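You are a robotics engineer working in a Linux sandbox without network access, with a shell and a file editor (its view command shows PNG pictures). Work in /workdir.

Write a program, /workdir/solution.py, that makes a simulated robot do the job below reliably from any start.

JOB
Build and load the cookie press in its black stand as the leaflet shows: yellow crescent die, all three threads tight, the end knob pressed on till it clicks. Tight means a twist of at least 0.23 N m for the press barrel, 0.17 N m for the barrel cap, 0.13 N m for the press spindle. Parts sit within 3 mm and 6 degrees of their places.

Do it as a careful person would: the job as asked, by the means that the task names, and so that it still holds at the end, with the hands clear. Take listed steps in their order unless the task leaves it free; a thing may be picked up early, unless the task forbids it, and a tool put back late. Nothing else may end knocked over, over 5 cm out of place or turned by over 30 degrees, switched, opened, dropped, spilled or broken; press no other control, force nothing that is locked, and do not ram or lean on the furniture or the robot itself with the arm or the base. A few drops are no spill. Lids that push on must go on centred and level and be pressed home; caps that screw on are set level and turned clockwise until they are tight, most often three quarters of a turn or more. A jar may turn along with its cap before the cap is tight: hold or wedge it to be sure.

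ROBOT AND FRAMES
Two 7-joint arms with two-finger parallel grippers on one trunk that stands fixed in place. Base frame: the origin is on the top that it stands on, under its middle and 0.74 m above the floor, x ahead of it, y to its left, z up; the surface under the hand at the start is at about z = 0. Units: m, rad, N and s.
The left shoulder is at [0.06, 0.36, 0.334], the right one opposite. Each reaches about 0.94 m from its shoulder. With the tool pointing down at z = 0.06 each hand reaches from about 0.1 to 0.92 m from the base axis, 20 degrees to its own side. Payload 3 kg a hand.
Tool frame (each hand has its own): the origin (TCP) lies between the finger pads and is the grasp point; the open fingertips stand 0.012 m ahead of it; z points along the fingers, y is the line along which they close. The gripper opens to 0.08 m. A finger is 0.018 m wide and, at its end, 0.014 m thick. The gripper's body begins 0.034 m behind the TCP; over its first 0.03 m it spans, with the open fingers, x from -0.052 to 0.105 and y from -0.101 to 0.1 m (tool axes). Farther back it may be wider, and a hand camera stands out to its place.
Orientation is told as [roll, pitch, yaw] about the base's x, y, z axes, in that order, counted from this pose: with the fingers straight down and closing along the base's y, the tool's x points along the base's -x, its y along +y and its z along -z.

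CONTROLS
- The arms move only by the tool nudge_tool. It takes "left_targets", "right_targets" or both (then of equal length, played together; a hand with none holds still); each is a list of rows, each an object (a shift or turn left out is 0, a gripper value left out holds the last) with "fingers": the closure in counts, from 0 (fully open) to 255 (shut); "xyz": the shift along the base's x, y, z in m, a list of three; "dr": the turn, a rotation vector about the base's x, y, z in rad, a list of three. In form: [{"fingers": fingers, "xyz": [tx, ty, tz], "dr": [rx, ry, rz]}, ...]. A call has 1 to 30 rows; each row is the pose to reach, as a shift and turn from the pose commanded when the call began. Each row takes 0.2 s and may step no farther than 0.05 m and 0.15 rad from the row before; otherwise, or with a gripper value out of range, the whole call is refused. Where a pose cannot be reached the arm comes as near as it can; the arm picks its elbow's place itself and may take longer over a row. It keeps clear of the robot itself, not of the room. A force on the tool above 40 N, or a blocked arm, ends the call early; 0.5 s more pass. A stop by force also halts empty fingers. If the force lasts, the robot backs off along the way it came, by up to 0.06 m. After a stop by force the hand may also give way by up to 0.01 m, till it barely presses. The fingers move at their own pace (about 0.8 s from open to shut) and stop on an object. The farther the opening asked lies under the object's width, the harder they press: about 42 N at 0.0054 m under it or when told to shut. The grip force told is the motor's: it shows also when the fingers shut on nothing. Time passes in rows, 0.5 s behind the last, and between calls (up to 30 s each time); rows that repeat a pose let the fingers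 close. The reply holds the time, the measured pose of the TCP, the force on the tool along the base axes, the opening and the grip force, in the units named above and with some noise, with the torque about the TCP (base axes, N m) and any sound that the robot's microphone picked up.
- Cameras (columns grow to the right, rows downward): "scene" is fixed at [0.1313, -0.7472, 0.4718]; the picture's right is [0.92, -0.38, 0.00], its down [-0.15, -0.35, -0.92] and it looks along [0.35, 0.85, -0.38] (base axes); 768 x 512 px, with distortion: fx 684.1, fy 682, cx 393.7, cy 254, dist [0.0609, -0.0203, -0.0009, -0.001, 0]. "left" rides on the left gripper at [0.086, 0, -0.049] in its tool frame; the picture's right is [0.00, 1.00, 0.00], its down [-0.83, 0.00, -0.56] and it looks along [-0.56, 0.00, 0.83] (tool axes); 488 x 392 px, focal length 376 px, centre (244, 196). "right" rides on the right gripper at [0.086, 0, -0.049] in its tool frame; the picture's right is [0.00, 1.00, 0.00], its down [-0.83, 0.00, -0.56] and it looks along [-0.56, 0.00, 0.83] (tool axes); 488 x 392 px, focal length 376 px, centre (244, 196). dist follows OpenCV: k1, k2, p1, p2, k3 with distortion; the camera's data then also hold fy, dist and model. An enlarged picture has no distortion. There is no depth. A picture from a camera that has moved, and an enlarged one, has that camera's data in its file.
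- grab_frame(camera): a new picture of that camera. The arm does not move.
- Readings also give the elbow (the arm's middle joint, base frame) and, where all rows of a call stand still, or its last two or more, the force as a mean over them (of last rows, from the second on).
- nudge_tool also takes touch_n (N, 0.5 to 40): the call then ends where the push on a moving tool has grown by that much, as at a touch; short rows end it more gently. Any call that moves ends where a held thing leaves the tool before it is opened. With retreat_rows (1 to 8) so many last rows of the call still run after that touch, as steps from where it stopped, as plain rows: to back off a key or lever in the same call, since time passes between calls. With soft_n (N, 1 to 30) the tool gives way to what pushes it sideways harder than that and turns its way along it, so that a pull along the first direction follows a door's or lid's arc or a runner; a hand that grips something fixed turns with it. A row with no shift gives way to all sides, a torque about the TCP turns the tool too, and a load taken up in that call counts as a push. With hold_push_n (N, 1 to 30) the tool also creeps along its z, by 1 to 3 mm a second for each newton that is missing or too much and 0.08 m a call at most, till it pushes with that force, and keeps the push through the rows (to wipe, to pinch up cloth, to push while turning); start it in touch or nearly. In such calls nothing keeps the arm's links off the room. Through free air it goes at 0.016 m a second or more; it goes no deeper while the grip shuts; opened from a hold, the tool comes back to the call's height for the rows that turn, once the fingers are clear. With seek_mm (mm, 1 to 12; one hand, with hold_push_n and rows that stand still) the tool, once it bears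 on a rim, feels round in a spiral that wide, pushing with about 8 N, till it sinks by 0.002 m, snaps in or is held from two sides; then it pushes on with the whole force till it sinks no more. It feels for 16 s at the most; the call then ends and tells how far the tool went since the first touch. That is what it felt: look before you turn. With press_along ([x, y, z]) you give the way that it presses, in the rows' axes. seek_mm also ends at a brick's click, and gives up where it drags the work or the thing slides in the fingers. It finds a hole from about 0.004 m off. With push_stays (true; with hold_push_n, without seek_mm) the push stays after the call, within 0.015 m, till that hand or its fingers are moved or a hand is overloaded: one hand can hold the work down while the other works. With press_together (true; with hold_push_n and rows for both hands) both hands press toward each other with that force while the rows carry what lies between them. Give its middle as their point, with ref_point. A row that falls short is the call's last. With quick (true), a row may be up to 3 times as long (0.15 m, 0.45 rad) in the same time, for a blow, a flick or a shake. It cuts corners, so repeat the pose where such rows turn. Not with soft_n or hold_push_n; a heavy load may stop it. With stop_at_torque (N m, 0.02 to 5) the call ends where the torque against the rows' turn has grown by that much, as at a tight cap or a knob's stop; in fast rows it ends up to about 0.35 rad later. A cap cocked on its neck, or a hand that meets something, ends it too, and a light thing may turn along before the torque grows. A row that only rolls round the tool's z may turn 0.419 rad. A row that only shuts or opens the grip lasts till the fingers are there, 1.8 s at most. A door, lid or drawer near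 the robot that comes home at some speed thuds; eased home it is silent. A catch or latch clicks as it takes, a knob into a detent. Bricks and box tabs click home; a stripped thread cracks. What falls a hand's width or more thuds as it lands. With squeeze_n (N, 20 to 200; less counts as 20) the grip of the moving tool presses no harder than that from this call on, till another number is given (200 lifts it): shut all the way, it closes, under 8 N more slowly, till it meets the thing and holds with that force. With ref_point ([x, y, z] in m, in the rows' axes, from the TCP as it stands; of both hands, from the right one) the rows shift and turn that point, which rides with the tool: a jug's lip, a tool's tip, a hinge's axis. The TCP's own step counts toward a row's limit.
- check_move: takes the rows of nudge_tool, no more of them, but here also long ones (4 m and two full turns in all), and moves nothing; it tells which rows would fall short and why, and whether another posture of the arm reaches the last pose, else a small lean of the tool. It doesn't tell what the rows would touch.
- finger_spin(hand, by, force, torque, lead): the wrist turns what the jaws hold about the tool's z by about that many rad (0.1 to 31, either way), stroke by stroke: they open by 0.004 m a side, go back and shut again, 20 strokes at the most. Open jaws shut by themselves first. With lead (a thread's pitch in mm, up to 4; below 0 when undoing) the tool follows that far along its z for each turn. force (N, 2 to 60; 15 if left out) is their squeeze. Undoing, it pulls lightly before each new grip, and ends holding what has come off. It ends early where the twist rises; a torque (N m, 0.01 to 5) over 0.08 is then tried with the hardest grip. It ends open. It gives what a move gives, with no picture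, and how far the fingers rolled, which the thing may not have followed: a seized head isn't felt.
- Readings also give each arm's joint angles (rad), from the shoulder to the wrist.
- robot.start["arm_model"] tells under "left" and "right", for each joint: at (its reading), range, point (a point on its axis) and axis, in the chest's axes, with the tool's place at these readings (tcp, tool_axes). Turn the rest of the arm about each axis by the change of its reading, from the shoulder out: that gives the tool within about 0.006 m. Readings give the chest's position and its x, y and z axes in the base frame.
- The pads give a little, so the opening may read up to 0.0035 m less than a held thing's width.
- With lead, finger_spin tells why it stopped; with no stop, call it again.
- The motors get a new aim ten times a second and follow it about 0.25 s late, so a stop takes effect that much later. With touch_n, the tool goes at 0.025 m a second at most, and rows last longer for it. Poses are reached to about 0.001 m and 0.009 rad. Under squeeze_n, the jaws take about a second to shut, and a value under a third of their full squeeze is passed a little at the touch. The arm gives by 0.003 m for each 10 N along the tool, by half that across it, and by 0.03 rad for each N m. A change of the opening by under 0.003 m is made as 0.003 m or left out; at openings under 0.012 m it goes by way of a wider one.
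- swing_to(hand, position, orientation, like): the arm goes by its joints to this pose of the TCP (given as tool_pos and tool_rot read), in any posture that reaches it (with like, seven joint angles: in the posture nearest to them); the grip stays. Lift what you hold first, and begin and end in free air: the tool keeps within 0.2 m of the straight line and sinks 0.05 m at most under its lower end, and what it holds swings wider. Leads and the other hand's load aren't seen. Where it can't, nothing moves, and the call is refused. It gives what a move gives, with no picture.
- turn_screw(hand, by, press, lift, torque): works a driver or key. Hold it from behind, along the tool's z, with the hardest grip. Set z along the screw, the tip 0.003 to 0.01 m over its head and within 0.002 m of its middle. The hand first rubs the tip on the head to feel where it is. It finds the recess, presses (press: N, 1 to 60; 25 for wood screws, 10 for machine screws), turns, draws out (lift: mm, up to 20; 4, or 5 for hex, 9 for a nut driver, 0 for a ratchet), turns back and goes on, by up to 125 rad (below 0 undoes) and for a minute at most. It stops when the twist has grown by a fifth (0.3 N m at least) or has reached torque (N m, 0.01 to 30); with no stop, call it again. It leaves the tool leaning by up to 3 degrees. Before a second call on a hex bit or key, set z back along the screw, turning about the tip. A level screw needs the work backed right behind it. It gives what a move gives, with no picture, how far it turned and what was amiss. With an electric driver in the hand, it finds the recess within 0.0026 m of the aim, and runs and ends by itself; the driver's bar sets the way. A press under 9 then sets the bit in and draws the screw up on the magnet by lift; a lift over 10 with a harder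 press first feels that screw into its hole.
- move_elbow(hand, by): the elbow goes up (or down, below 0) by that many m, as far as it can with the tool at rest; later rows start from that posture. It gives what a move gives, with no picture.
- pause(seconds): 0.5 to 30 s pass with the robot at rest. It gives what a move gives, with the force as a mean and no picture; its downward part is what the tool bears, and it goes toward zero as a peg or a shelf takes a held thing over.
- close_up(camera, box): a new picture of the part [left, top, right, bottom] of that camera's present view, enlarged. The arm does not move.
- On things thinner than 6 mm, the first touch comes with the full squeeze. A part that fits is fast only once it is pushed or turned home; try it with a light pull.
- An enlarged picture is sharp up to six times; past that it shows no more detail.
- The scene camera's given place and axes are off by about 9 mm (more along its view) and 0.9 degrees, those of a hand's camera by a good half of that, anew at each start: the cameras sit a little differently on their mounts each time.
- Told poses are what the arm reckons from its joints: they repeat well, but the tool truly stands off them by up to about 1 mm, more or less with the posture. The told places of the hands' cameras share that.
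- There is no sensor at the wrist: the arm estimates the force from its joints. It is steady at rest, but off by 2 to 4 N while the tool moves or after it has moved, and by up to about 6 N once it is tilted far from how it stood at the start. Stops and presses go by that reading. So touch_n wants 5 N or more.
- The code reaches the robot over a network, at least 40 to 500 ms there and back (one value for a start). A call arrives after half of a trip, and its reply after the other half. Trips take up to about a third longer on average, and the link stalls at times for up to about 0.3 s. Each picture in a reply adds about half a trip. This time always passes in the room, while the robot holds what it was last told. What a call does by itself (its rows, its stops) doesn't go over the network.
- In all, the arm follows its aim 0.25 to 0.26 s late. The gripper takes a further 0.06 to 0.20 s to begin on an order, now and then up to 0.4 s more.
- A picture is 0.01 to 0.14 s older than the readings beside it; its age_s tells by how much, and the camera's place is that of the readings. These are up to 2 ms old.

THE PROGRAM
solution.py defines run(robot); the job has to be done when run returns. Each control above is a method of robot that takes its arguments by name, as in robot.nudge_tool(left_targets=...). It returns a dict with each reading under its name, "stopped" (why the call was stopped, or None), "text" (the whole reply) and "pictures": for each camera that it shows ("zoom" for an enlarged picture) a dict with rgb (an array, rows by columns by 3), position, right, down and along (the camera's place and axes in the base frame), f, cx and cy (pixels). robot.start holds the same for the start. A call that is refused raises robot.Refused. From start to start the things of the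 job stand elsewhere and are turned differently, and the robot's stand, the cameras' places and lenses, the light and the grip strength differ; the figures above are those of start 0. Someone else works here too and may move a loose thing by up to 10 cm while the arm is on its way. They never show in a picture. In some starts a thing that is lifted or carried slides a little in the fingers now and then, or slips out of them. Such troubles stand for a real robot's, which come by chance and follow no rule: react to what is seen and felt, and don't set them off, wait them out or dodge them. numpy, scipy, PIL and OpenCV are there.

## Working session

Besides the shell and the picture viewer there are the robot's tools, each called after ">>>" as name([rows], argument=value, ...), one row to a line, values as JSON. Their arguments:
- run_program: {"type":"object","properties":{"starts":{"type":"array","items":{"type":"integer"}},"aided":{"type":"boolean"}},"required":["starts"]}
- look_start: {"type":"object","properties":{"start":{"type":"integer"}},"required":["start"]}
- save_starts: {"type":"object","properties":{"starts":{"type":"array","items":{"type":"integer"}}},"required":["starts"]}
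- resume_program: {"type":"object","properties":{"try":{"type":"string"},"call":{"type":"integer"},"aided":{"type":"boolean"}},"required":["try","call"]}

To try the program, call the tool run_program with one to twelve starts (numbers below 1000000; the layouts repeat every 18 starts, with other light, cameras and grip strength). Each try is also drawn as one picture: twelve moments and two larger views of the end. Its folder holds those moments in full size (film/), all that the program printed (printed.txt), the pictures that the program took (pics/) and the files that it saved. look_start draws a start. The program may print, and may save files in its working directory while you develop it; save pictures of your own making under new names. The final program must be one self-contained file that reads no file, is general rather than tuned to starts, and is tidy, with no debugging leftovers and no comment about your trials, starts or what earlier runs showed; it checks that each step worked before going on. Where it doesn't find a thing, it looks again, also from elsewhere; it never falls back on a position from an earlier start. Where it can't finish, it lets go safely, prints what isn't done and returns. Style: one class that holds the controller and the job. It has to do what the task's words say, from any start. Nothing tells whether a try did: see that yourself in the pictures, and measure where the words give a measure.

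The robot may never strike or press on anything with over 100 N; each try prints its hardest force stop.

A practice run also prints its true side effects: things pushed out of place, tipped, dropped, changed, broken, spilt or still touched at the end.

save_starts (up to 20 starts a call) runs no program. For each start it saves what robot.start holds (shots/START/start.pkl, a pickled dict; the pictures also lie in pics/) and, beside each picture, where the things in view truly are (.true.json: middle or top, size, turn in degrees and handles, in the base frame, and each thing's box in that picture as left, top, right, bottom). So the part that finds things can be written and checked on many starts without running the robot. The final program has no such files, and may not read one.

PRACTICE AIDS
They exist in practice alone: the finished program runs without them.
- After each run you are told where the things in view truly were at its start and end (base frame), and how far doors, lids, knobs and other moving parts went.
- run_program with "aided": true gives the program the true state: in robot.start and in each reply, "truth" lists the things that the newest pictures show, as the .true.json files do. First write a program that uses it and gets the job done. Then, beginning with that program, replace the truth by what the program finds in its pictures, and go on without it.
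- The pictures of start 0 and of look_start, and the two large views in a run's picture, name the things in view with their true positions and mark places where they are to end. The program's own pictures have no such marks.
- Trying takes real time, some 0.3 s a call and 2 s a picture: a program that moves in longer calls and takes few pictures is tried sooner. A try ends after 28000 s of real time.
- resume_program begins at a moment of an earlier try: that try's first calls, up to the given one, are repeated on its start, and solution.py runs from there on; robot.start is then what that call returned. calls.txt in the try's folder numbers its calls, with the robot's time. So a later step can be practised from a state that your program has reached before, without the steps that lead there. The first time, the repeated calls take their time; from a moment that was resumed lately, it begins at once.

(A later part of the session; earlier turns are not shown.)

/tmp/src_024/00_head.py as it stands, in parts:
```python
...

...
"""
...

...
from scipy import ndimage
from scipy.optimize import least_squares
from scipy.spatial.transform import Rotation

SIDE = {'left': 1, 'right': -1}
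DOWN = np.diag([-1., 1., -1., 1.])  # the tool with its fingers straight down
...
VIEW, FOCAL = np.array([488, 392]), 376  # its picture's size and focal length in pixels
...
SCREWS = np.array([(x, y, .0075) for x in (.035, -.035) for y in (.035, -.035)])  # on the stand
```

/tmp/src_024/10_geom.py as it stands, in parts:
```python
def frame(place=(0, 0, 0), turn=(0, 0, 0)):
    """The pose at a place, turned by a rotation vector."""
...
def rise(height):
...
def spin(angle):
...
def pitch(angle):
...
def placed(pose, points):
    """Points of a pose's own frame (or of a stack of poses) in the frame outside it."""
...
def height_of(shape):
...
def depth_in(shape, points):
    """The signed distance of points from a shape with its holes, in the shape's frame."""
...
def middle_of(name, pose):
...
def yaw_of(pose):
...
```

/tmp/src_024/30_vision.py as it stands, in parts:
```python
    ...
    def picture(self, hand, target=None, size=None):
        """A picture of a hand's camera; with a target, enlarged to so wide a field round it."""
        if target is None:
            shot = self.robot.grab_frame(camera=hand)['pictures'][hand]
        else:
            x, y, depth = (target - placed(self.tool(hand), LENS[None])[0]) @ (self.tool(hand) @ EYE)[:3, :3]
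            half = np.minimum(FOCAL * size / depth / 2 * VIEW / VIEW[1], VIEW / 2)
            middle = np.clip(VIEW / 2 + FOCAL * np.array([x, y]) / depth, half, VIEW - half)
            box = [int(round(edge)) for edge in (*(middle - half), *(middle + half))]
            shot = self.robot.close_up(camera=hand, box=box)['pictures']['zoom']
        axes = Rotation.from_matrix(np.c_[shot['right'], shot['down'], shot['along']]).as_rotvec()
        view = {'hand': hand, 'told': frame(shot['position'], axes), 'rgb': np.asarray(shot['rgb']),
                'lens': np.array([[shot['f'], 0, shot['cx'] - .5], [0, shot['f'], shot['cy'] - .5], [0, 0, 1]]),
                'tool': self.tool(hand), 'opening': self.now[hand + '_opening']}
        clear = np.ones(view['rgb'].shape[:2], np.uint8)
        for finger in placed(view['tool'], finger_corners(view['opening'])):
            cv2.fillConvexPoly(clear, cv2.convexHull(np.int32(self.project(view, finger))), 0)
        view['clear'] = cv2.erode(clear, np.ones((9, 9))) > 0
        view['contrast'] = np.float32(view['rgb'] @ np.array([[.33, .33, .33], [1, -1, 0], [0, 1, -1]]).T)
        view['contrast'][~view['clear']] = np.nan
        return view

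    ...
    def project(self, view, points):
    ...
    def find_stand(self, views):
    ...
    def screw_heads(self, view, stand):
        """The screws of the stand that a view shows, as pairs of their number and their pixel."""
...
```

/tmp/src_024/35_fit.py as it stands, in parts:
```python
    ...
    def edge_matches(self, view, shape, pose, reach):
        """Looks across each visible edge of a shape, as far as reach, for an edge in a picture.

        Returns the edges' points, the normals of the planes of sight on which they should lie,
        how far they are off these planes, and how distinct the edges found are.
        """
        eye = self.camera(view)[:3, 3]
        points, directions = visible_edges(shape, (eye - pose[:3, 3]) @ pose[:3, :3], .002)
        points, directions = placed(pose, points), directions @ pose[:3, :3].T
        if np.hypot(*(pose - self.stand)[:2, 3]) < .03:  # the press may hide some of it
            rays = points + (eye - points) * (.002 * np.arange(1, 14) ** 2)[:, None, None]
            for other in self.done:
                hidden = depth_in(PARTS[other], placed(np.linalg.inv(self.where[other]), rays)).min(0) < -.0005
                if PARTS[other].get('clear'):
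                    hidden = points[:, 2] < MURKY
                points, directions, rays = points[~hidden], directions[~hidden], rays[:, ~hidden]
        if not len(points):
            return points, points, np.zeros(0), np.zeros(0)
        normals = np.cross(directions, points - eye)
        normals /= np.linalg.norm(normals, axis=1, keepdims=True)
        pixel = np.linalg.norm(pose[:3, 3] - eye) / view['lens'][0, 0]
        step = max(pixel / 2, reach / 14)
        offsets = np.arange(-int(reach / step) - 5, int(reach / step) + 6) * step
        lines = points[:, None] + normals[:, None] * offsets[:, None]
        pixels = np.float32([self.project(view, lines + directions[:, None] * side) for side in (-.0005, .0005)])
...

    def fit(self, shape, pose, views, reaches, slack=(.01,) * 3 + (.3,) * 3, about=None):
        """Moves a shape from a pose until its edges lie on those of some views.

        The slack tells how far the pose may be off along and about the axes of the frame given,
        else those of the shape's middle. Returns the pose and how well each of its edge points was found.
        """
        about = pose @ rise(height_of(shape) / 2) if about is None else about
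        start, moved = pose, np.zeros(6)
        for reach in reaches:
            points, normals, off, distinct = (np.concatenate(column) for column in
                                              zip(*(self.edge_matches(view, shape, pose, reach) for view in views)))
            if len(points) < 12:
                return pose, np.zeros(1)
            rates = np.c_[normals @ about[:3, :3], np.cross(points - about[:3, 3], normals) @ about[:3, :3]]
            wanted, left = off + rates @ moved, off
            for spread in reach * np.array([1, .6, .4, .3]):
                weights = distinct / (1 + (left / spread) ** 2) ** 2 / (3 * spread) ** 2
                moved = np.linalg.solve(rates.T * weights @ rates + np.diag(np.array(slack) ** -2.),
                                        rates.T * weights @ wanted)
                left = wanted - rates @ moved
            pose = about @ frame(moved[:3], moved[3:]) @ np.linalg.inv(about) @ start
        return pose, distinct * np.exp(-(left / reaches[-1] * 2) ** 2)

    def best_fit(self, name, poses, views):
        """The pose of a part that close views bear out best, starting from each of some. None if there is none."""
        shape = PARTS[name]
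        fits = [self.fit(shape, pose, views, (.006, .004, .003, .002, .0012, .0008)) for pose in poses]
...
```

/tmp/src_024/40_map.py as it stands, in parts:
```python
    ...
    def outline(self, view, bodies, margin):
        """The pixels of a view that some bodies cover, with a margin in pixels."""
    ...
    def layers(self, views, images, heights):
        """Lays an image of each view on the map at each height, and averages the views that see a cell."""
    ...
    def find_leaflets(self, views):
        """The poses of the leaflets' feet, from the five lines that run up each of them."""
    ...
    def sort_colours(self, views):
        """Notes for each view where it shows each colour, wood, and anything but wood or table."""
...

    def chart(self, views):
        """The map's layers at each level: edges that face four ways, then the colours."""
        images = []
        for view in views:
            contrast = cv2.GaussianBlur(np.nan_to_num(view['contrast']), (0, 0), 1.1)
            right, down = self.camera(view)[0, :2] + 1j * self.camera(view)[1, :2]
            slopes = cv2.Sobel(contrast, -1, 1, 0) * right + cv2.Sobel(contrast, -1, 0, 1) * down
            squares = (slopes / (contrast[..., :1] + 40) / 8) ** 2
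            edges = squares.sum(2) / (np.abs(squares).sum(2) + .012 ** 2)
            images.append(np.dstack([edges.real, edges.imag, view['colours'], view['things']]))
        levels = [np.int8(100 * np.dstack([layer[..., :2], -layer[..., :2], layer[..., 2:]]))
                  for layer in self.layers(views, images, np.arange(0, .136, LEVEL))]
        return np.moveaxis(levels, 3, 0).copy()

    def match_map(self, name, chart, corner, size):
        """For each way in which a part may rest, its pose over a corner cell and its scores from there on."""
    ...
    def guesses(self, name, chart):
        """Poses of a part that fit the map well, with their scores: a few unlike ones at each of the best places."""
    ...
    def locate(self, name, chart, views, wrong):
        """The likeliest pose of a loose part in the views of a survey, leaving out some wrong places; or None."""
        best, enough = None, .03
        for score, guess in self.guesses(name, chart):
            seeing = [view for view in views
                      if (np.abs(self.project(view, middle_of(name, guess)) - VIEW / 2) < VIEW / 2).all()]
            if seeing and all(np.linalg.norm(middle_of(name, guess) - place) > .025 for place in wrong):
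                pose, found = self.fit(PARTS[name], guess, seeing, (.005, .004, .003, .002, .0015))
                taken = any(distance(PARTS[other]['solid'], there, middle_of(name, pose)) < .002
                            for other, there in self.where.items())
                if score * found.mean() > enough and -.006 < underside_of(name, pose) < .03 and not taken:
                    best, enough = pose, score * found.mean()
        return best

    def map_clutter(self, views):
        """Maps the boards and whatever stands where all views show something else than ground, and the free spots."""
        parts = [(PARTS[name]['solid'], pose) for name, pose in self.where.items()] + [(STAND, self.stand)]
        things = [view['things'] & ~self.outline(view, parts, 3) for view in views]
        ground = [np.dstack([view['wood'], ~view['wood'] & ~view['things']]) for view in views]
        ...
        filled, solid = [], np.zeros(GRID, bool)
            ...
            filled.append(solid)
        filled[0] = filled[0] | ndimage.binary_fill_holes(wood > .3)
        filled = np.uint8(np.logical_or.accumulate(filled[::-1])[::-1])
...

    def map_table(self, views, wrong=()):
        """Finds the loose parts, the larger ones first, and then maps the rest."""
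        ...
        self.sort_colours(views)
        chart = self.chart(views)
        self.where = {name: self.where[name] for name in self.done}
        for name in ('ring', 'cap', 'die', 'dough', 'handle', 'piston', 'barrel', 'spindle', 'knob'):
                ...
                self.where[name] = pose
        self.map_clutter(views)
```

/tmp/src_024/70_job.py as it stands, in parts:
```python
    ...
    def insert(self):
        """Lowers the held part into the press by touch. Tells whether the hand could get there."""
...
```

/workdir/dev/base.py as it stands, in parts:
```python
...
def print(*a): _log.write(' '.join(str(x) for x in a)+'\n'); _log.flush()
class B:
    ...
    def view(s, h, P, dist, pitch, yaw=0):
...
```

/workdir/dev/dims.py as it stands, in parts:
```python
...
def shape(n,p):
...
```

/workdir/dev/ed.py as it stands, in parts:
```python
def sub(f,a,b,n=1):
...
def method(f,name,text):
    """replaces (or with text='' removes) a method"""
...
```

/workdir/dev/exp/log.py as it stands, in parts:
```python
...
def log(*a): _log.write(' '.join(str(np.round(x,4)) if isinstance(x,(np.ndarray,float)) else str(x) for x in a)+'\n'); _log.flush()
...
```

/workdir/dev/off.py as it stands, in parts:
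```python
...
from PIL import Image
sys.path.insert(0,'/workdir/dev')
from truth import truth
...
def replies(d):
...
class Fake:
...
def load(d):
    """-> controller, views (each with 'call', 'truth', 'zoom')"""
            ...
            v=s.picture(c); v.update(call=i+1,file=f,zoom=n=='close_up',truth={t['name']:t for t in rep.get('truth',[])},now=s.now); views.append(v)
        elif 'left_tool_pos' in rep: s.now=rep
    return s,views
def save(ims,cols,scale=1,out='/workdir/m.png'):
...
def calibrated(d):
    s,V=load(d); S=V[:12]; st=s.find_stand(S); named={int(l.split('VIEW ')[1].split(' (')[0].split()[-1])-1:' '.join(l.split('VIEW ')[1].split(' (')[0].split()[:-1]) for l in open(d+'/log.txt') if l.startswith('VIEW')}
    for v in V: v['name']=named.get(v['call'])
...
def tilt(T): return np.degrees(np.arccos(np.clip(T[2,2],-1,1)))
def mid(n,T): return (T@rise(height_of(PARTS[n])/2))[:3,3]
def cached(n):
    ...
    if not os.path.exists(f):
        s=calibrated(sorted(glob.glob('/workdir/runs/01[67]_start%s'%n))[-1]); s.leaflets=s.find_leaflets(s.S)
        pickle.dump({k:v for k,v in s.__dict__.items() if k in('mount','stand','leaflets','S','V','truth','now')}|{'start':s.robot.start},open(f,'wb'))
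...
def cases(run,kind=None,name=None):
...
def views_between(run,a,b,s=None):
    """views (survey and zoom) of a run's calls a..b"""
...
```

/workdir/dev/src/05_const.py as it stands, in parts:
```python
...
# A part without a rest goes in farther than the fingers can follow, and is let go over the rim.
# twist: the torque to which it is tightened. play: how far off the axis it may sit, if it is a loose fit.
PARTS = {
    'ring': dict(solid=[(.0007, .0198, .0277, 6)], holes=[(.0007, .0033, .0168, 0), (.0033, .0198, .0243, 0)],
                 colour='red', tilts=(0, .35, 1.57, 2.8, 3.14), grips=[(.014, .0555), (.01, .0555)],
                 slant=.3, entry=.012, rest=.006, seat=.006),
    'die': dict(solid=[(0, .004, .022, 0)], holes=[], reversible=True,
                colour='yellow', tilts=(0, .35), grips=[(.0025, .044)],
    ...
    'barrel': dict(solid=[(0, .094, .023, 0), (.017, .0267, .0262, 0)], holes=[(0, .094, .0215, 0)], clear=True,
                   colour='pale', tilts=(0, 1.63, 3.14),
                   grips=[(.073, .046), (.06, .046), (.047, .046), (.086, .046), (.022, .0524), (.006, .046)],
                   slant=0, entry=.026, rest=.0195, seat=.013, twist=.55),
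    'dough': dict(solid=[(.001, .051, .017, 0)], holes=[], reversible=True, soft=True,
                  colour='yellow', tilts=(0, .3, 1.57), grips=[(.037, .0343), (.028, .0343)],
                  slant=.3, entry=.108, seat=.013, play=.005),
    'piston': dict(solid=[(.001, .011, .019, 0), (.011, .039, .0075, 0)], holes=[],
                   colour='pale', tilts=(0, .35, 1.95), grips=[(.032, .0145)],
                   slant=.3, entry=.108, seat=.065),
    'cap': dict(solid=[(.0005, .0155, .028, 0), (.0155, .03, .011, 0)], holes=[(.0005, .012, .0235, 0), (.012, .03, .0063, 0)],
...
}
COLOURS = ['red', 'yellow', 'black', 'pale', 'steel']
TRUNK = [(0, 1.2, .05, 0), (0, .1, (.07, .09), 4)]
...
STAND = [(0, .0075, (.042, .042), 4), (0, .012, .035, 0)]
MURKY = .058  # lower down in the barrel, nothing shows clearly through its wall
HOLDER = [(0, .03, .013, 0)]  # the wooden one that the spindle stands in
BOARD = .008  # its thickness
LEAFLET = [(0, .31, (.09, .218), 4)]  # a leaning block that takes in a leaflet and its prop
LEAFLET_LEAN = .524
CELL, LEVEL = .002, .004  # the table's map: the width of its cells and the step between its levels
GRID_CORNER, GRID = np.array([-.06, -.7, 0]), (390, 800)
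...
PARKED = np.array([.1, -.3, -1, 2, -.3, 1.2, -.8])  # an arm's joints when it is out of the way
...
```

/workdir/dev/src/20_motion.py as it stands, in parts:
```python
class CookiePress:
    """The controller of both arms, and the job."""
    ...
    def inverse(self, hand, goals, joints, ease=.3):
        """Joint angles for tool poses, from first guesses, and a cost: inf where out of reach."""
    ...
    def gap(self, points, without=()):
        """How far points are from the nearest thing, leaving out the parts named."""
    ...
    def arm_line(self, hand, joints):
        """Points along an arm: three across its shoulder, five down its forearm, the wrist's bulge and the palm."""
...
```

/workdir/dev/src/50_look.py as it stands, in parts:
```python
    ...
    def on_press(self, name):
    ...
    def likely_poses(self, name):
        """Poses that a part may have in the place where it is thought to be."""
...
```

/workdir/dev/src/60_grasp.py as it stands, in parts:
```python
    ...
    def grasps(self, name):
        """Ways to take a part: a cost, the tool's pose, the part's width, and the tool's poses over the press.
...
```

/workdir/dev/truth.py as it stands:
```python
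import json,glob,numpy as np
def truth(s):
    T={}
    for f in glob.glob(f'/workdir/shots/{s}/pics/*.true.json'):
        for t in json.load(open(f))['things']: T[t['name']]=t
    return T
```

```bash
cd /workdir && python3 - <<'E'
import sys; sys.path.insert(0,'dev')
from ed import *
method('30_vision.py','fit_mount','''
    def fit_mount(self, hand, views, stand):
        """Fits a camera's place on its hand, and the stand's pose, to the screws in some views."""
        def misses(values):
            self.mount[hand] = frame(values[:3], values[3:6])
            screws = placed(frame((*values[6:8], 0), (0, 0, values[8])), SCREWS)
            off = [(self.project(view, screws[number]) - pixel) / view['lens'][0, 0]
                   * np.linalg.norm(view['told'][:3, 3] - stand) for view, number, pixel in sightings]
            return np.r_[np.ravel(off), .02 * values[:3], .005 * values[3:6]] * 1000

        values = np.r_[np.zeros(6), stand[:2], 0]
        for _ in range(3):  # the better the camera is known, the more screws are found
            sightings = [(view, *head) for view in views for head in self.screw_heads(view, np.r_[values[6:8], 0])]
            values = least_squares(misses, values, loss='soft_l1', f_scale=.2, x_scale=.001).x
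            good = np.hypot(*misses(values)[:-6].reshape(-1, 2).T) < .7
        return frame((*values[6:8], 0), (0, 0, values[8])) if good.sum() >= 16 else None
''')
E
cat > dev/surv.py <<'E'
"""first surveys of recorded runs, calibrated with the current code: get(run) -> controller with .S, .truth"""
import sys; sys.path.insert(0,'/workdir/dev')
from off import *
def get(run,fresh=False):
    f='/workdir/dev/cache/%s.pkl'%run; os.makedirs('/workdir/dev/cache',exist_ok=True)
    if fresh or not os.path.exists(f):
        R=replies('/workdir/runs/'+run); r=Fake(); r.start=R[0][2]; s=CookiePress(r)
        end=[int(l.split()[0]) for l in open('/workdir/runs/'+run+'/log.txt') if 'calibrate right' in l][0]
        V=views_between(run,0,end); S=[v for v in V if not v['zoom']]; st=s.find_stand(S)
        P=[s.fit_mount(h,[v for v in V if v['hand']==h],st) for h in SIDE]
        s.stand=frame((P[0]+P[1])[:3,3]/2)@spin((yaw_of(P[0])+yaw_of(P[1]))/2); s.leaflets=s.find_leaflets(S)
        T={t['name']:t for x in R[:end+1] if isinstance(x[2],dict) for t in x[2].get('truth',[])}
        now=[x[2] for x in R[:end+1] if isinstance(x[2],dict) and 'left_tool_pos' in x[2]][-1]
        for v in S: v.pop('contrast')
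        pickle.dump(dict(mount=s.mount,stand=s.stand,leaflets=s.leaflets,S=S,truth=T,start=r.start,now=now),open(f,'wb'))
        print(run,[p[:2,3] for p in P],[(m[:3,3]*1e3).round(1) for m in s.mount.values()])
    d=pickle.load(open(f,'rb')); r=Fake(); r.start=d.pop('start'); s=CookiePress(r); s.__dict__.update(d)
    for v in s.S:
        v['contrast']=np.float32(v['rgb']@np.array([[.33,.33,.33],[1,-1,0],[0,1,-1]]).T); v['contrast'][~v['clear']]=np.nan
    s.fixtures.append((STAND,s.stand)); s.fixtures+=[(LEAFLET,foot@pitch(LEAFLET_LEAN)@frame((.086,0,0))) for foot in s.leaflets]
    s.wall=max(f[0,3] for f in s.leaflets)+.19
    return s
RUNS=['025_start%d'%n for n in (6,8,9,12,13,14,15,16)]
E
python3 - <<'E'
import sys; sys.path.insert(0,'/workdir/dev')
from surv import *
ims=[]
for run in RUNS:
    s=get(run); c=s.truth['press barrel']['centre']
    vs=sorted(s.S,key=lambda v:np.linalg.norm(s.project(v,np.array(c))-VIEW/2))[:2]
    s.sort_colours(s.S)
    for v in vs:
        u=s.project(v,np.array(c)); crop=lambda im:cv2.getRectSubPix(np.float32(im),(130,130),tuple(map(float,u)))
        ims+=[crop(v['rgb'])*1.3,crop(np.dstack([v['things'],v['colours'][...,3],v['colours'][...,4]])*255.)]
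save(ims,8,1.4)
E
```

```text
025_start6 [array([ 0.3299, -0.0202]), array([ 0.3296, -0.0207])] [array([ 0.3,  0.1, -5.7]), array([-1. , -6.7,  8.7])]
025_start8 [array([0.2801, 0.0301]), array([0.2792, 0.0302])] [array([ 2.5, -1.2,  1.2]), array([-6.5,  4.5, -0.2])]
025_start9 [array([0.2795, 0.08  ]), array([0.2789, 0.081 ])] [array([0.9, 2.1, 6.9]), array([ -1.9,  -0.2, -19. ])]
025_start12 [array([0.2798, 0.03  ]), array([0.2796, 0.0303])] [array([ 2.5,  3.9, -9.4]), array([-4.6,  2.3, -1.9])]
025_start13 [array([0.3296, 0.1303]), array([0.331 , 0.1301])] [array([6.9, 7. , 1.6]), array([-2.9, -3.7, -3.8])]
025_start14 [array([0.2786, 0.1305]), array([0.2792, 0.1296])] [array([ 0.4, -0.6,  3.4]), array([2.3, 0.7, 4.1])]
025_start15 [array([0.2797, 0.0803]), array([0.2799, 0.08  ])] [array([-2.5,  1.8, -4.3]), array([ 2.5,  4. , -1.3])]
025_start16 [array([0.3295, 0.08  ]), array([0.3298, 0.081 ])] [array([ 1.1, -0.7,  8.2]), array([-9.2,  5.2, -9.1])]
```

View /workdir/m.png

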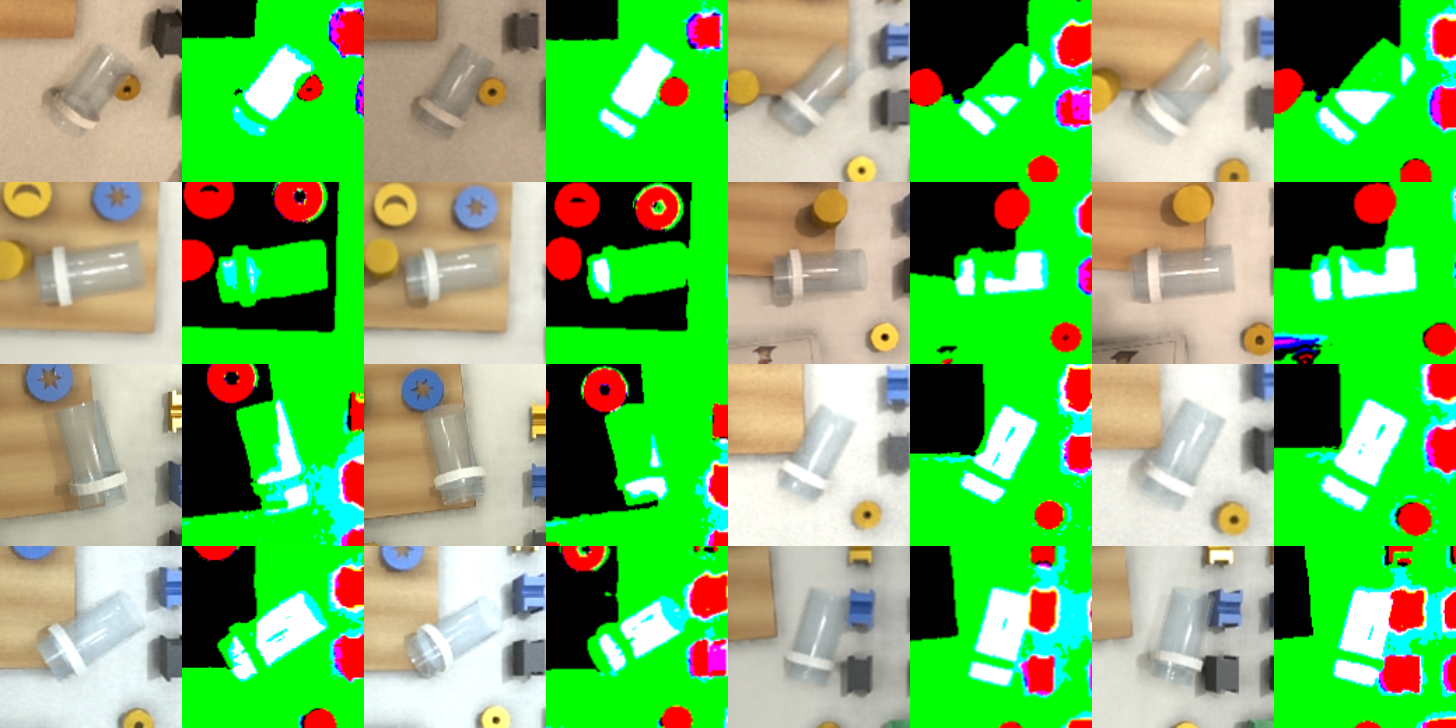

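```bash
cd /workdir && cat > /tmp/g.py <<'E'
import sys; sys.path.insert(0,'/workdir/dev')
from surv import *
name=sys.argv[1]
for run in RUNS:
    s=get(run); views=s.S; c=np.array(s.truth[FULL[name]]['centre'])
    printed=[([(.018,.31,(.001,.21),4)],foot@pitch(LEAFLET_LEAN)) for foot in s.leaflets]
    for view in views: view['clear']&=~s.outline(view,printed,0)
    s.sort_colours(views); chart=s.chart(views); out=[]
    for score,guess in s.guesses(name,chart):
        seeing=[view for view in views if (np.abs(s.project(view,middle_of(name,guess))-VIEW/2)<VIEW/2).all()]
        if not seeing: continue
        pose,found=s.fit(PARTS[name],guess,seeing,(.005,.004,.003,.002,.0015))
        out.append((score*found.mean(),score,found.mean(),np.linalg.norm(mid(name,pose)-c)*1e3,tilt(pose),*mid(name,pose)[:2]))
    print(run)
    for o in sorted(out,reverse=True)[:5]: print('   %.3f = %.2f x %.2f  off %.0f mm tilt %.0f at %.3f %.3f'%o)
E
python3 /tmp/g.py barrel
```

```text
025_start6
   0.045 = 0.25 x 0.18  off 684 mm tilt 1 at 0.273 -0.329
   0.039 = 0.21 x 0.18  off 211 mm tilt 93 at 0.451 0.118
   0.035 = 0.21 x 0.17  off 195 mm tilt 94 at 0.452 0.134
   0.033 = 0.19 x 0.17  off 524 mm tilt 93 at 0.434 -0.194
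   0.029 = 0.15 x 0.19  off 683 mm tilt 179 at 0.273 -0.329
025_start8
   0.081 = 0.33 x 0.25  off 1 mm tilt 92 at 0.325 0.373
   0.024 = 0.22 x 0.11  off 468 mm tilt 97 at 0.380 -0.092
025_start9
   0.149 = 0.42 x 0.36  off 2 mm tilt 93 at 0.273 0.379
   0.041 = 0.25 x 0.16  off 27 mm tilt 91 at 0.269 0.406
025_start12
   0.141 = 0.35 x 0.41  off 0 mm tilt 94 at 0.340 0.347
   0.033 = 0.21 x 0.16  off 526 mm tilt 1 at 0.204 -0.161
025_start13
   0.136 = 0.34 x 0.40  off 1 mm tilt 93 at 0.296 0.463
   0.035 = 0.22 x 0.16  off 496 mm tilt 1 at 0.245 -0.030
025_start14
   0.104 = 0.31 x 0.34  off 2 mm tilt 92 at 0.342 0.469
   0.037 = 0.20 x 0.19  off 578 mm tilt 1 at 0.366 -0.107
   0.027 = 0.20 x 0.14  off 507 mm tilt 93 at 0.408 -0.033
   0.022 = 0.19 x 0.12  off 91 mm tilt 2 at 0.416 0.520
025_start15
   0.092 = 0.24 x 0.38  off 1 mm tilt 99 at 0.319 0.422
   0.034 = 0.23 x 0.15  off 539 mm tilt 1 at 0.176 -0.096
   0.032 = 0.20 x 0.16  off 380 mm tilt 95 at 0.374 0.047
   0.028 = 0.19 x 0.15  off 369 mm tilt 96 at 0.375 0.058
   0.023 = 0.15 x 0.15  off 540 mm tilt 179 at 0.178 -0.097
025_start16
   0.059 = 0.17 x 0.34  off 1 mm tilt 93 at 0.354 0.461
   0.032 = 0.20 x 0.16  off 519 mm tilt 3 at 0.225 -0.041
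   0.021 = 0.16 x 0.13  off 229 mm tilt 93 at 0.486 0.648
   0.021 = 0.19 x 0.11  off 116 mm tilt 3 at 0.468 0.473
   0.019 = 0.12 x 0.16  off 515 mm tilt 179 at 0.220 -0.034
```

```bash
cd /workdir && cat >> dev/off.py <<'E'
def found_overlay(s,v,shape,pose,size=330,reach=.0008):
    p,n,off,d=s.edge_matches(v,shape,pose,reach); f=d*np.exp(-(off/reach*2)**2); uv=s.project(v,p)
    c=(uv.min(0)+uv.max(0))/2; w=max((uv.max(0)-uv.min(0)).max()*1.25,20); k=size/w
    M=np.float32([[k,0,size/2-k*c[0]],[0,k,size/2-k*c[1]]]); im=cv2.warpAffine(v['rgb'],M,(size,size),flags=cv2.INTER_CUBIC)
    im=np.uint8(255*(im/255)**.75)
    for u,g in zip(uv@M[:,:2].T+M[:,2],f): cv2.circle(im,(int(u[0]*8),int(u[1]*8)),9,(int(255*(1-g)),int(255*g),int(255*(1-g))),-1,cv2.LINE_AA,3)
    cv2.putText(im,'%.2f'%f.mean(),(4,16),0,.55,(255,255,0),1); return im
E
python3 - <<'E'
import sys; sys.path.insert(0,'/workdir/dev')
from off import *
ims=[]
for run,calls in (('025_start6',(219,288)),('025_start12',None),('025_start15',None)):
    for c in cases(run,'study','barrel'):
        s=c['s']
        if (calls and c['call'] in calls) or (not calls and s.on_press('barrel')):
            p=s.best_fit('barrel',s.likely_poses('barrel'),c['views']); print(run,c['call'],mid('barrel',p),tilt(p))
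            ims+=[found_overlay(s,v,PARTS['barrel'],p) for v in c['views']]
save(ims,4)
E
```

```text
025_start6 219 [ 0.3296 -0.0203  0.0612] 179.2323552442054
025_start6 288 [ 0.3321 -0.0202  0.0612] 176.86225597343696
025_start12 250 [0.2791 0.0304 0.0601] 0.2868997199345514
025_start15 262 [0.28   0.0803 0.0605] 0.9139414805071008
```

View /workdir/m.png

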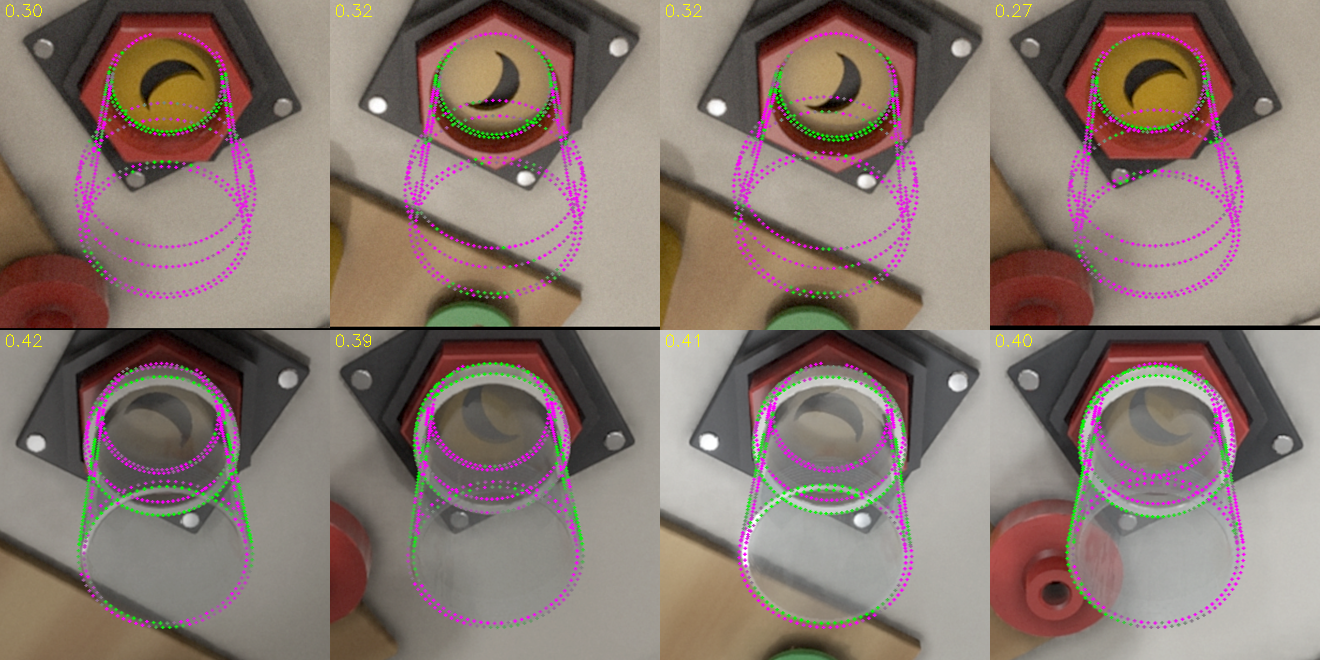

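```bash
cd /workdir && python3 - <<'E'
import sys; sys.path.insert(0,'dev')
from ed import *
sub('00_head.py',"from scipy.optimize","from scipy.linalg import block_diag\nfrom scipy.optimize")
sub('35_fit.py',"""            rays = points + (eye - points) * (.002 * np.arange(1, 14) ** 2)[:, None, None]
            for other in self.done:
                hidden = depth_in(PARTS[other], placed(np.linalg.inv(self.where[other]), rays)).min(0) < -.0005
                if PARTS[other].get('clear'):
                    hidden = points[:, 2] < MURKY
                points, directions, rays = points[~hidden], directions[~hidden], rays[:, ~hidden]
""","""            rays = points + (eye - points) * (.002 * np.arange(1, 14) ** 2)[:, None, None]
            seen = points[:, 2] > shape.get('sunk', -1)
            for other in set(self.done) - {'barrel'}:
                seen &= depth_in(PARTS[other], placed(np.linalg.inv(self.where[other]), rays)).min(0) > -.0005
            points, directions = points[seen], directions[seen]
""")
sub('05_const.py',"MURKY = .058  # lower down in the barrel, nothing shows clearly through its wall\n","")
sub('05_const.py',"rest=.0195, seat=.013, twist=.55)","rest=.0195, seat=.013, sunk=.028, twist=.55)")
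sub('05_const.py',"entry=.108, seat=.013, play=.005)","entry=.108, seat=.013, sunk=.058, play=.005)")
sub('05_const.py',"slant=.3, entry=.108, seat=.065)","slant=.3, entry=.108, seat=.065, sunk=.058)")
sub('05_const.py',"# twist: the torque","# sunk: lower down in the press, none of it shows clearly.\n# twist: the torque")
sub('05_const.py',"colour='pale', tilts=(0, 1.63, 3.14)","colour='glass', tilts=(0, 1.63, 3.14)")
sub('05_const.py',"'pale', 'steel']","'pale', 'steel', 'glass']")
method('35_fit.py','fit','''
    def fit(self, shape, pose, views, reaches, slack=(.01,) * 3 + (.3,) * 3, about=None):
        """Moves a shape from a pose until its edges lie on those of some views, each of which may be a little off.

        The slack tells how far the pose may be off along and about the axes of the frame given,
        else those of the shape's middle. Returns the pose and how well each of its edge points was found.
        """
        about = pose @ rise(height_of(shape) / 2) if about is None else about
        slack = np.r_[slack, np.full(3 * len(views), .0003 if len(views) > 1 else 1e-6)]
        start, moved = pose, np.zeros(len(slack))
        for reach in reaches:
            matches = [self.edge_matches(view, shape, frame(shift) @ pose, reach)
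                       for view, shift in zip(views, moved[6:].reshape(-1, 3))]
            points, normals, off, distinct = (np.concatenate(column) for column in zip(*matches))
            if len(points) < 12:
                return pose, np.zeros(1)
            rates = np.c_[normals @ about[:3, :3], np.cross(points - about[:3, 3], normals) @ about[:3, :3],
                          block_diag(*(match[1] for match in matches))]
            wanted, left = off + rates @ moved, off
            for spread in reach * np.array([1, .6, .4, .3]):
                weights = distinct / (1 + (left / spread) ** 2) ** 2 / (3 * spread) ** 2
                moved = np.linalg.solve(rates.T * weights @ rates + np.diag(slack ** -2), rates.T * weights @ wanted)
                left = wanted - rates @ moved
            pose = about @ frame(moved[:3], moved[3:6]) @ np.linalg.inv(about) @ start
        return pose, distinct * np.exp(-(left / reaches[-1] * 2) ** 2)
''')
sub('40_map.py','''    def chart(self, views):
        """The map's layers at each level: edges that face four ways, then the colours."""''','''    def find_boards(self, views):
        """The cells of the map that the wooden boards take up, also under the things on them."""
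        wood = next(self.layers(views, [view['wood'] for view in views], [BOARD]))[..., 0]
        wood, boards = np.uint8(ndimage.binary_opening(wood > .4, iterations=3)), np.zeros(GRID, np.uint8)
        for outline in cv2.findContours(wood, cv2.RETR_EXTERNAL, cv2.CHAIN_APPROX_SIMPLE)[0]:
            cv2.fillConvexPoly(boards, np.int32(np.round(cv2.boxPoints(cv2.minAreaRect(outline)))), 1)
        return boards > 0

    def chart(self, views, boards):
        """The map's layers at each level: edges that face four ways, the colours, and things of any kind."""''')
sub('40_map.py','''        levels = [np.int8(100 * np.dstack([layer[..., :2], -layer[..., :2], layer[..., 2:]]))
                  for layer in self.layers(views, images, np.arange(0, .136, LEVEL))]
''','''        levels = []
        for layer in self.layers(views, images, np.arange(0, .136, LEVEL)):
            glass = np.where(boards, layer[..., -3], layer[..., -2])  # pale over wood, cool over the table
            levels.append(np.int8(100 * np.dstack([layer[..., :2], -layer[..., :2], layer[..., 2:-1], glass, layer[..., -1]])))
''')
sub('40_map.py',"def map_clutter(self, views):","def map_clutter(self, views, boards):")
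sub('40_map.py',"filled[0] = filled[0] | ndimage.binary_fill_holes(wood > .3)","filled[0] = filled[0] | boards")
sub('40_map.py',"        chart = self.chart(views)\n","        boards = self.find_boards(views)\n        chart = self.chart(views, boards)\n")
sub('40_map.py',"self.map_clutter(views)","self.map_clutter(views, boards)")
sub('/tmp/g.py',"s.chart(views)","s.chart(views,s.find_boards(views))")
E
python3 /tmp/g.py barrel; python3 - <<'E'
import sys; sys.path.insert(0,'/workdir/dev')
from surv import *
ims=[]
for run in RUNS[:6]:
    s=get(run); s.map_table(s.S)
    im=next(s.layers(s.S,[v['rgb'] for v in s.S],[BOARD]))*1.3
    for k,col in ((0,(0,255,0)),(2,(255,0,0)),(6,(0,0,255))):
        m=s.clutter[...,k]<0; im[m&~ndimage.binary_erosion(m)]=col
    ims.append(im[60:320,130:720][::-1,::-1])
    print(run,{n:int(np.linalg.norm(mid(n,p)-s.truth[FULL[n]]['centre'])*1e3) for n,p in s.where.items()})
save(ims,2,1.2)
E
```

```text
025_start6
   0.051 = 0.17 x 0.31  off 0 mm tilt 94 at 0.457 0.329
   0.046 = 0.25 x 0.19  off 684 mm tilt 1 at 0.273 -0.329
   0.028 = 0.15 x 0.19  off 677 mm tilt 179 at 0.273 -0.322
025_start8
   0.081 = 0.30 x 0.27  off 2 mm tilt 92 at 0.325 0.373
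   0.029 = 0.19 x 0.15  off 554 mm tilt 2 at 0.252 -0.176
025_start9
   0.157 = 0.42 x 0.37  off 2 mm tilt 93 at 0.274 0.379
025_start12
   0.135 = 0.33 x 0.42  off 0 mm tilt 94 at 0.340 0.347
025_start13
   0.133 = 0.32 x 0.42  off 2 mm tilt 93 at 0.296 0.463
   0.033 = 0.20 x 0.16  off 496 mm tilt 1 at 0.245 -0.030
025_start14
   0.089 = 0.26 x 0.34  off 2 mm tilt 92 at 0.342 0.469
025_start15
   0.092 = 0.24 x 0.39  off 1 mm tilt 99 at 0.319 0.422
025_start16
   0.052 = 0.15 x 0.35  off 1 mm tilt 94 at 0.354 0.461
   0.027 = 0.10 x 0.27  off 1019 mm tilt 100 at 0.243 -0.551
   0.019 = 0.09 x 0.21  off 930 mm tilt 95 at 0.056 -0.419
   0.017 = 0.09 x 0.19  off 1024 mm tilt 92 at 0.247 -0.557
025_start6 {'ring': 1, 'cap': 1, 'die': 0, 'dough': 1, 'handle': 1, 'piston': 0, 'barrel': 0, 'spindle': 2, 'knob': 2}
025_start8 {'ring': 0, 'cap': 1, 'die': 0, 'dough': 1, 'handle': 1, 'piston': 1, 'barrel': 1, 'spindle': 1, 'knob': 3}
025_start9 {'ring': 1, 'cap': 1, 'die': 1, 'dough': 2, 'handle': 2, 'piston': 2, 'barrel': 2, 'spindle': 2, 'knob': 3}
025_start12 {'ring': 0, 'cap': 0, 'die': 0, 'dough': 1, 'handle': 1, 'piston': 1, 'barrel': 0, 'spindle': 2, 'knob': 2}
025_start13 {'ring': 0, 'cap': 0, 'die': 0, 'dough': 1, 'handle': 1, 'piston': 1, 'barrel': 1, 'spindle': 1, 'knob': 1}
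025_start14 {'ring': 1, 'cap': 1, 'die': 1, 'dough': 1, 'handle': 1, 'piston': 1, 'barrel': 2, 'spindle': 1, 'knob': 2}
```

View /workdir/m.png

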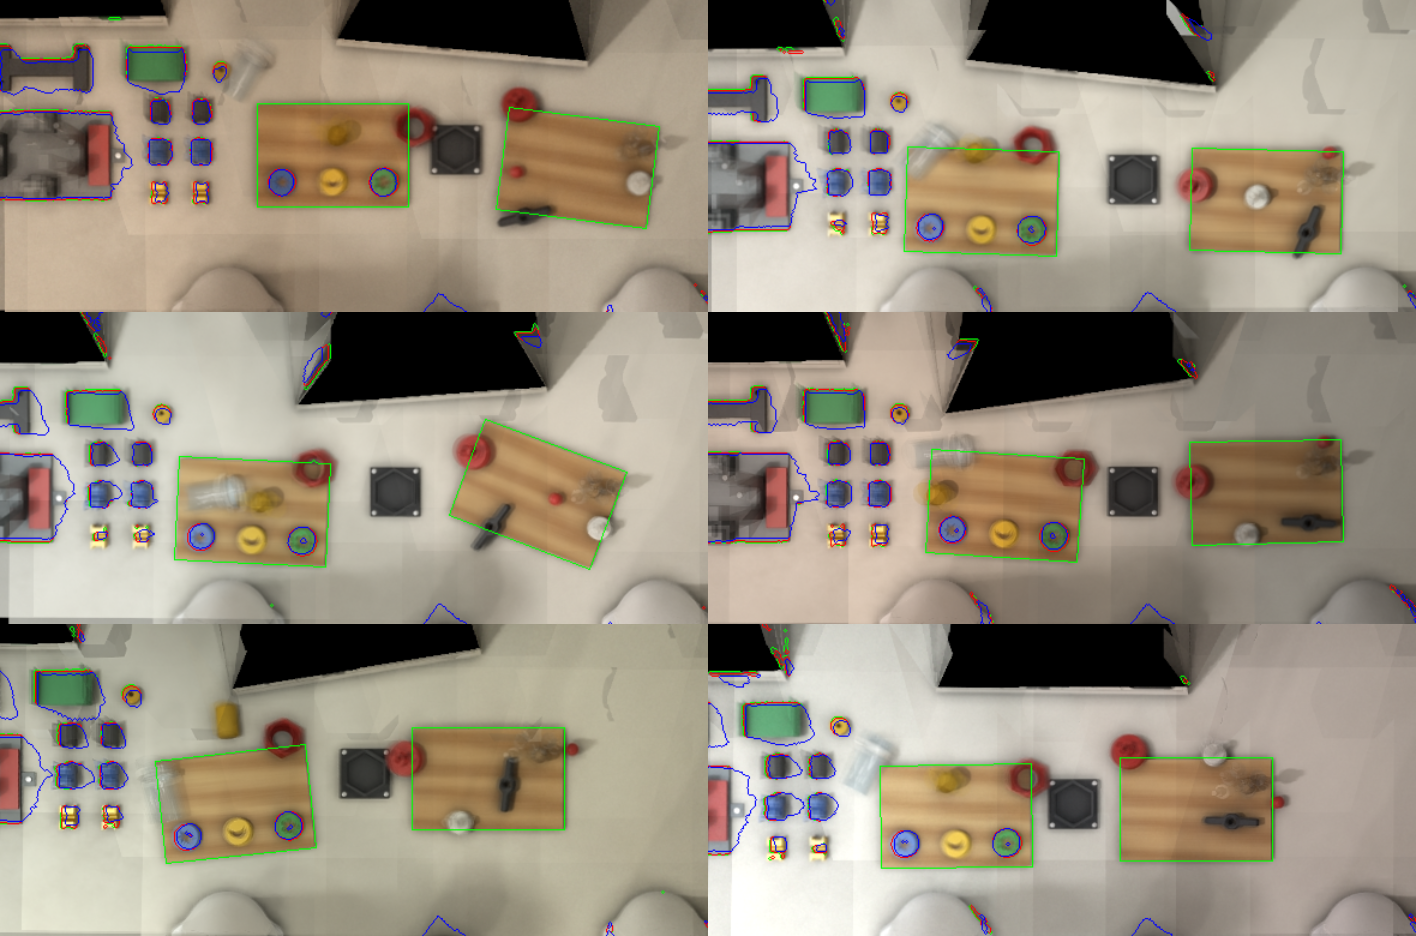

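```bash
cd /workdir && python3 - <<'E'
import sys; sys.path.insert(0,'dev')
from ed import *
method('40_map.py','guesses','''
    def guesses(self, name, chart, wrong):
        """Poses of a part that fit the map well, with their scores: a few unlike ones at each of the best places."""
        border = 40
        best = functools.reduce(np.maximum, (scores for _, scores in self.match_map(
            name, chart, (border, border), np.array(GRID) - 2 * border)))
        places = GRID_CORNER[:2] + CELL * (np.moveaxis(np.indices(best.shape), 0, 2) + border)
        for place in wrong:
            best[np.linalg.norm(places - place[:2], axis=2) < .018] = 0
        found, enough = [], .5 * best.max()
        for _ in range(4):
            x, y = ndimage.maximum_position(best)
            if best[x, y] <= enough:
                break
            best[np.linalg.norm(places - places[x, y], axis=2) < .018] = 0
            near = [(scores.max(), frame((*np.multiply(ndimage.maximum_position(scores), CELL), 0)) @ pose)
                    for pose, scores in self.match_map(name, chart, (x + border - 5, y + border - 5), (11, 11))]
            unlike = []
            for score, pose in sorted(near, key=lambda guess: -guess[0]):
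                if score > enough and all(pose[:3, 2] @ other[:3, 2] < .8 for _, other in unlike):
                    unlike.append((score, pose))
            found += unlike[:6]
        return found
''')
sub('40_map.py',"""        best, enough = None, .03
        for score, guess in self.guesses(name, chart):
""","""        best, enough = None, .025
        for score, guess in self.guesses(name, chart, [*wrong, *itertools.starmap(middle_of, self.where.items())]):
""")
sub('40_map.py',"if seeing and all(np.linalg.norm(middle_of(name, guess) - place) > .025 for place in wrong):","if seeing:")
E
cat > /tmp/r.py <<'E'
import sys; sys.path.insert(0,'/workdir/dev')
from surv import *
run,name=sys.argv[1:3]
s=get(run); s.map_table(s.S); o=s.grasps(name); print(len(o), mid(name,s.where[name]))
tools=np.array([x[1] for x in o if x[3]]); print(len(tools))
for hand in SIDE:
    n=len(tools); arm=s.arm[hand]
    seeds=np.tile([[0,.2,e,2,0,1,r] for e,r in ((0,-2.4),(0,.8),(.9,-.8),(-.9,-.8))],(n,1,1))
    w=placed(tools,np.array([[0,0,-.2]]))[:,0]-arm['point'][0]; seeds[:,:,0]=np.arctan2(w[:,1],w[:,0])[:,None]
    G=np.repeat(tools,4,0); q,c=s.inverse(hand,G,seeds.reshape(-1,7)); ok=np.isfinite(c)
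    other,=set(SIDE)-{hand}; ours=s.arm_line(hand,q)[:,3:]; theirs=s.arm_line(other,PARKED[None])
    apart=np.linalg.norm(np.delete(ours,5,1)[:,:,None]-np.delete(theirs,8,1),axis=-1)-np.repeat([.2,.24],[3,6])
    g=s.gap(ours[:,:-1])-[.085,.09,.09,.085,.07,.062]
    print(hand,'ik ok',ok.sum())
    if ok.any():
        room=np.minimum(g.min(1),apart.min((1,2))); room[~ok]=-9
        for i in np.argsort(-room)[:6]:
            print('  room %.3f cost %.1f tilt %.0f'%(room[i],c[i],tilt(G[i]@DOWN)),q[i].round(2),'gap',g[i].round(3),'apart',apart[i].min().round(3),np.unravel_index(apart[i].argmin(),apart[i].shape))
print(s.arm['left']['range'].T)
E
python3 /tmp/r.py 025_start8 die; python3 /tmp/r.py 025_start9 die
```

```text
20 [0.1978 0.284  0.0183]
10
left ik ok 0
right ik ok 36
  room 0.027 cost 2.0 tilt 11 [ 1.04  0.79  0.31  1.84 -0.15  0.43 -0.74] gap [0.075 0.051 0.055 0.087 0.044 0.039] apart 0.027 (np.int64(4), np.int64(0))
  room 0.026 cost 1.9 tilt 11 [ 1.04  0.79  0.31  1.84 -0.15  0.44 -0.74] gap [0.075 0.051 0.055 0.086 0.047 0.039] apart 0.026 (np.int64(4), np.int64(0))
  room 0.024 cost 1.6 tilt 11 [ 1.03  0.8   0.32  1.81 -0.1   0.49 -1.05] gap [0.076 0.053 0.058 0.092 0.045 0.031] apart 0.024 (np.int64(4), np.int64(0))
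  room 0.023 cost 1.5 tilt 11 [ 1.03  0.8   0.32  1.81 -0.09  0.49 -1.05] gap [0.076 0.052 0.058 0.092 0.048 0.031] apart 0.023 (np.int64(4), np.int64(0))
  room 0.021 cost 1.9 tilt 11 [ 1.12  0.78  0.23  1.84 -0.02  0.43 -0.82] gap [0.059 0.036 0.044 0.08  0.045 0.029] apart 0.021 (np.int64(4), np.int64(0))
  room 0.020 cost 1.9 tilt 11 [ 1.12  0.77  0.23  1.84 -0.02  0.43 -0.83] gap [0.059 0.036 0.044 0.079 0.047 0.029] apart 0.02 (np.int64(4), np.int64(0))
[[-2.8623 -1.7279 -2.8623  0.1047 -2.8623  0.25   -3.6477]
 [ 2.8623  1.7279  2.8623  3.0369  2.8623  3.1241  2.0769]]
2 [0.2005 0.3198 0.0179]
1
left ik ok 0
right ik ok 4
  room -0.022 cost 0.1 tilt 4 [ 1.19  0.89  0.2   1.55 -0.13  0.74 -1.  ] gap [ 0.039  0.027  0.055  0.067  0.029 -0.022] apart -0.013 (np.int64(4), np.int64(0))
  room -0.026 cost 0.1 tilt 4 [ 1.23  0.89  0.15  1.55 -0.07  0.73 -1.03] gap [ 0.031  0.02   0.05   0.064  0.027 -0.026] apart -0.016 (np.int64(4), np.int64(0))
  room -0.040 cost 0.1 tilt 4 [ 1.38  0.88 -0.03  1.55  0.13  0.74 -1.15] gap [ 0.002 -0.004  0.034  0.054  0.018 -0.04 ] apart -0.025 (np.int64(4), np.int64(0))
  room -0.045 cost 0.1 tilt 4 [ 1.44  0.88 -0.1   1.54  0.21  0.74 -1.19] gap [-0.008 -0.013  0.029  0.05   0.015 -0.045] apart -0.028 (np.int64(4), np.int64(0))
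[[-2.8623 -1.7279 -2.8623  0.1047 -2.8623  0.25   -3.6477]
 [ 2.8623  1.7279  2.8623  3.0369  2.8623  3.1241  2.0769]]
```

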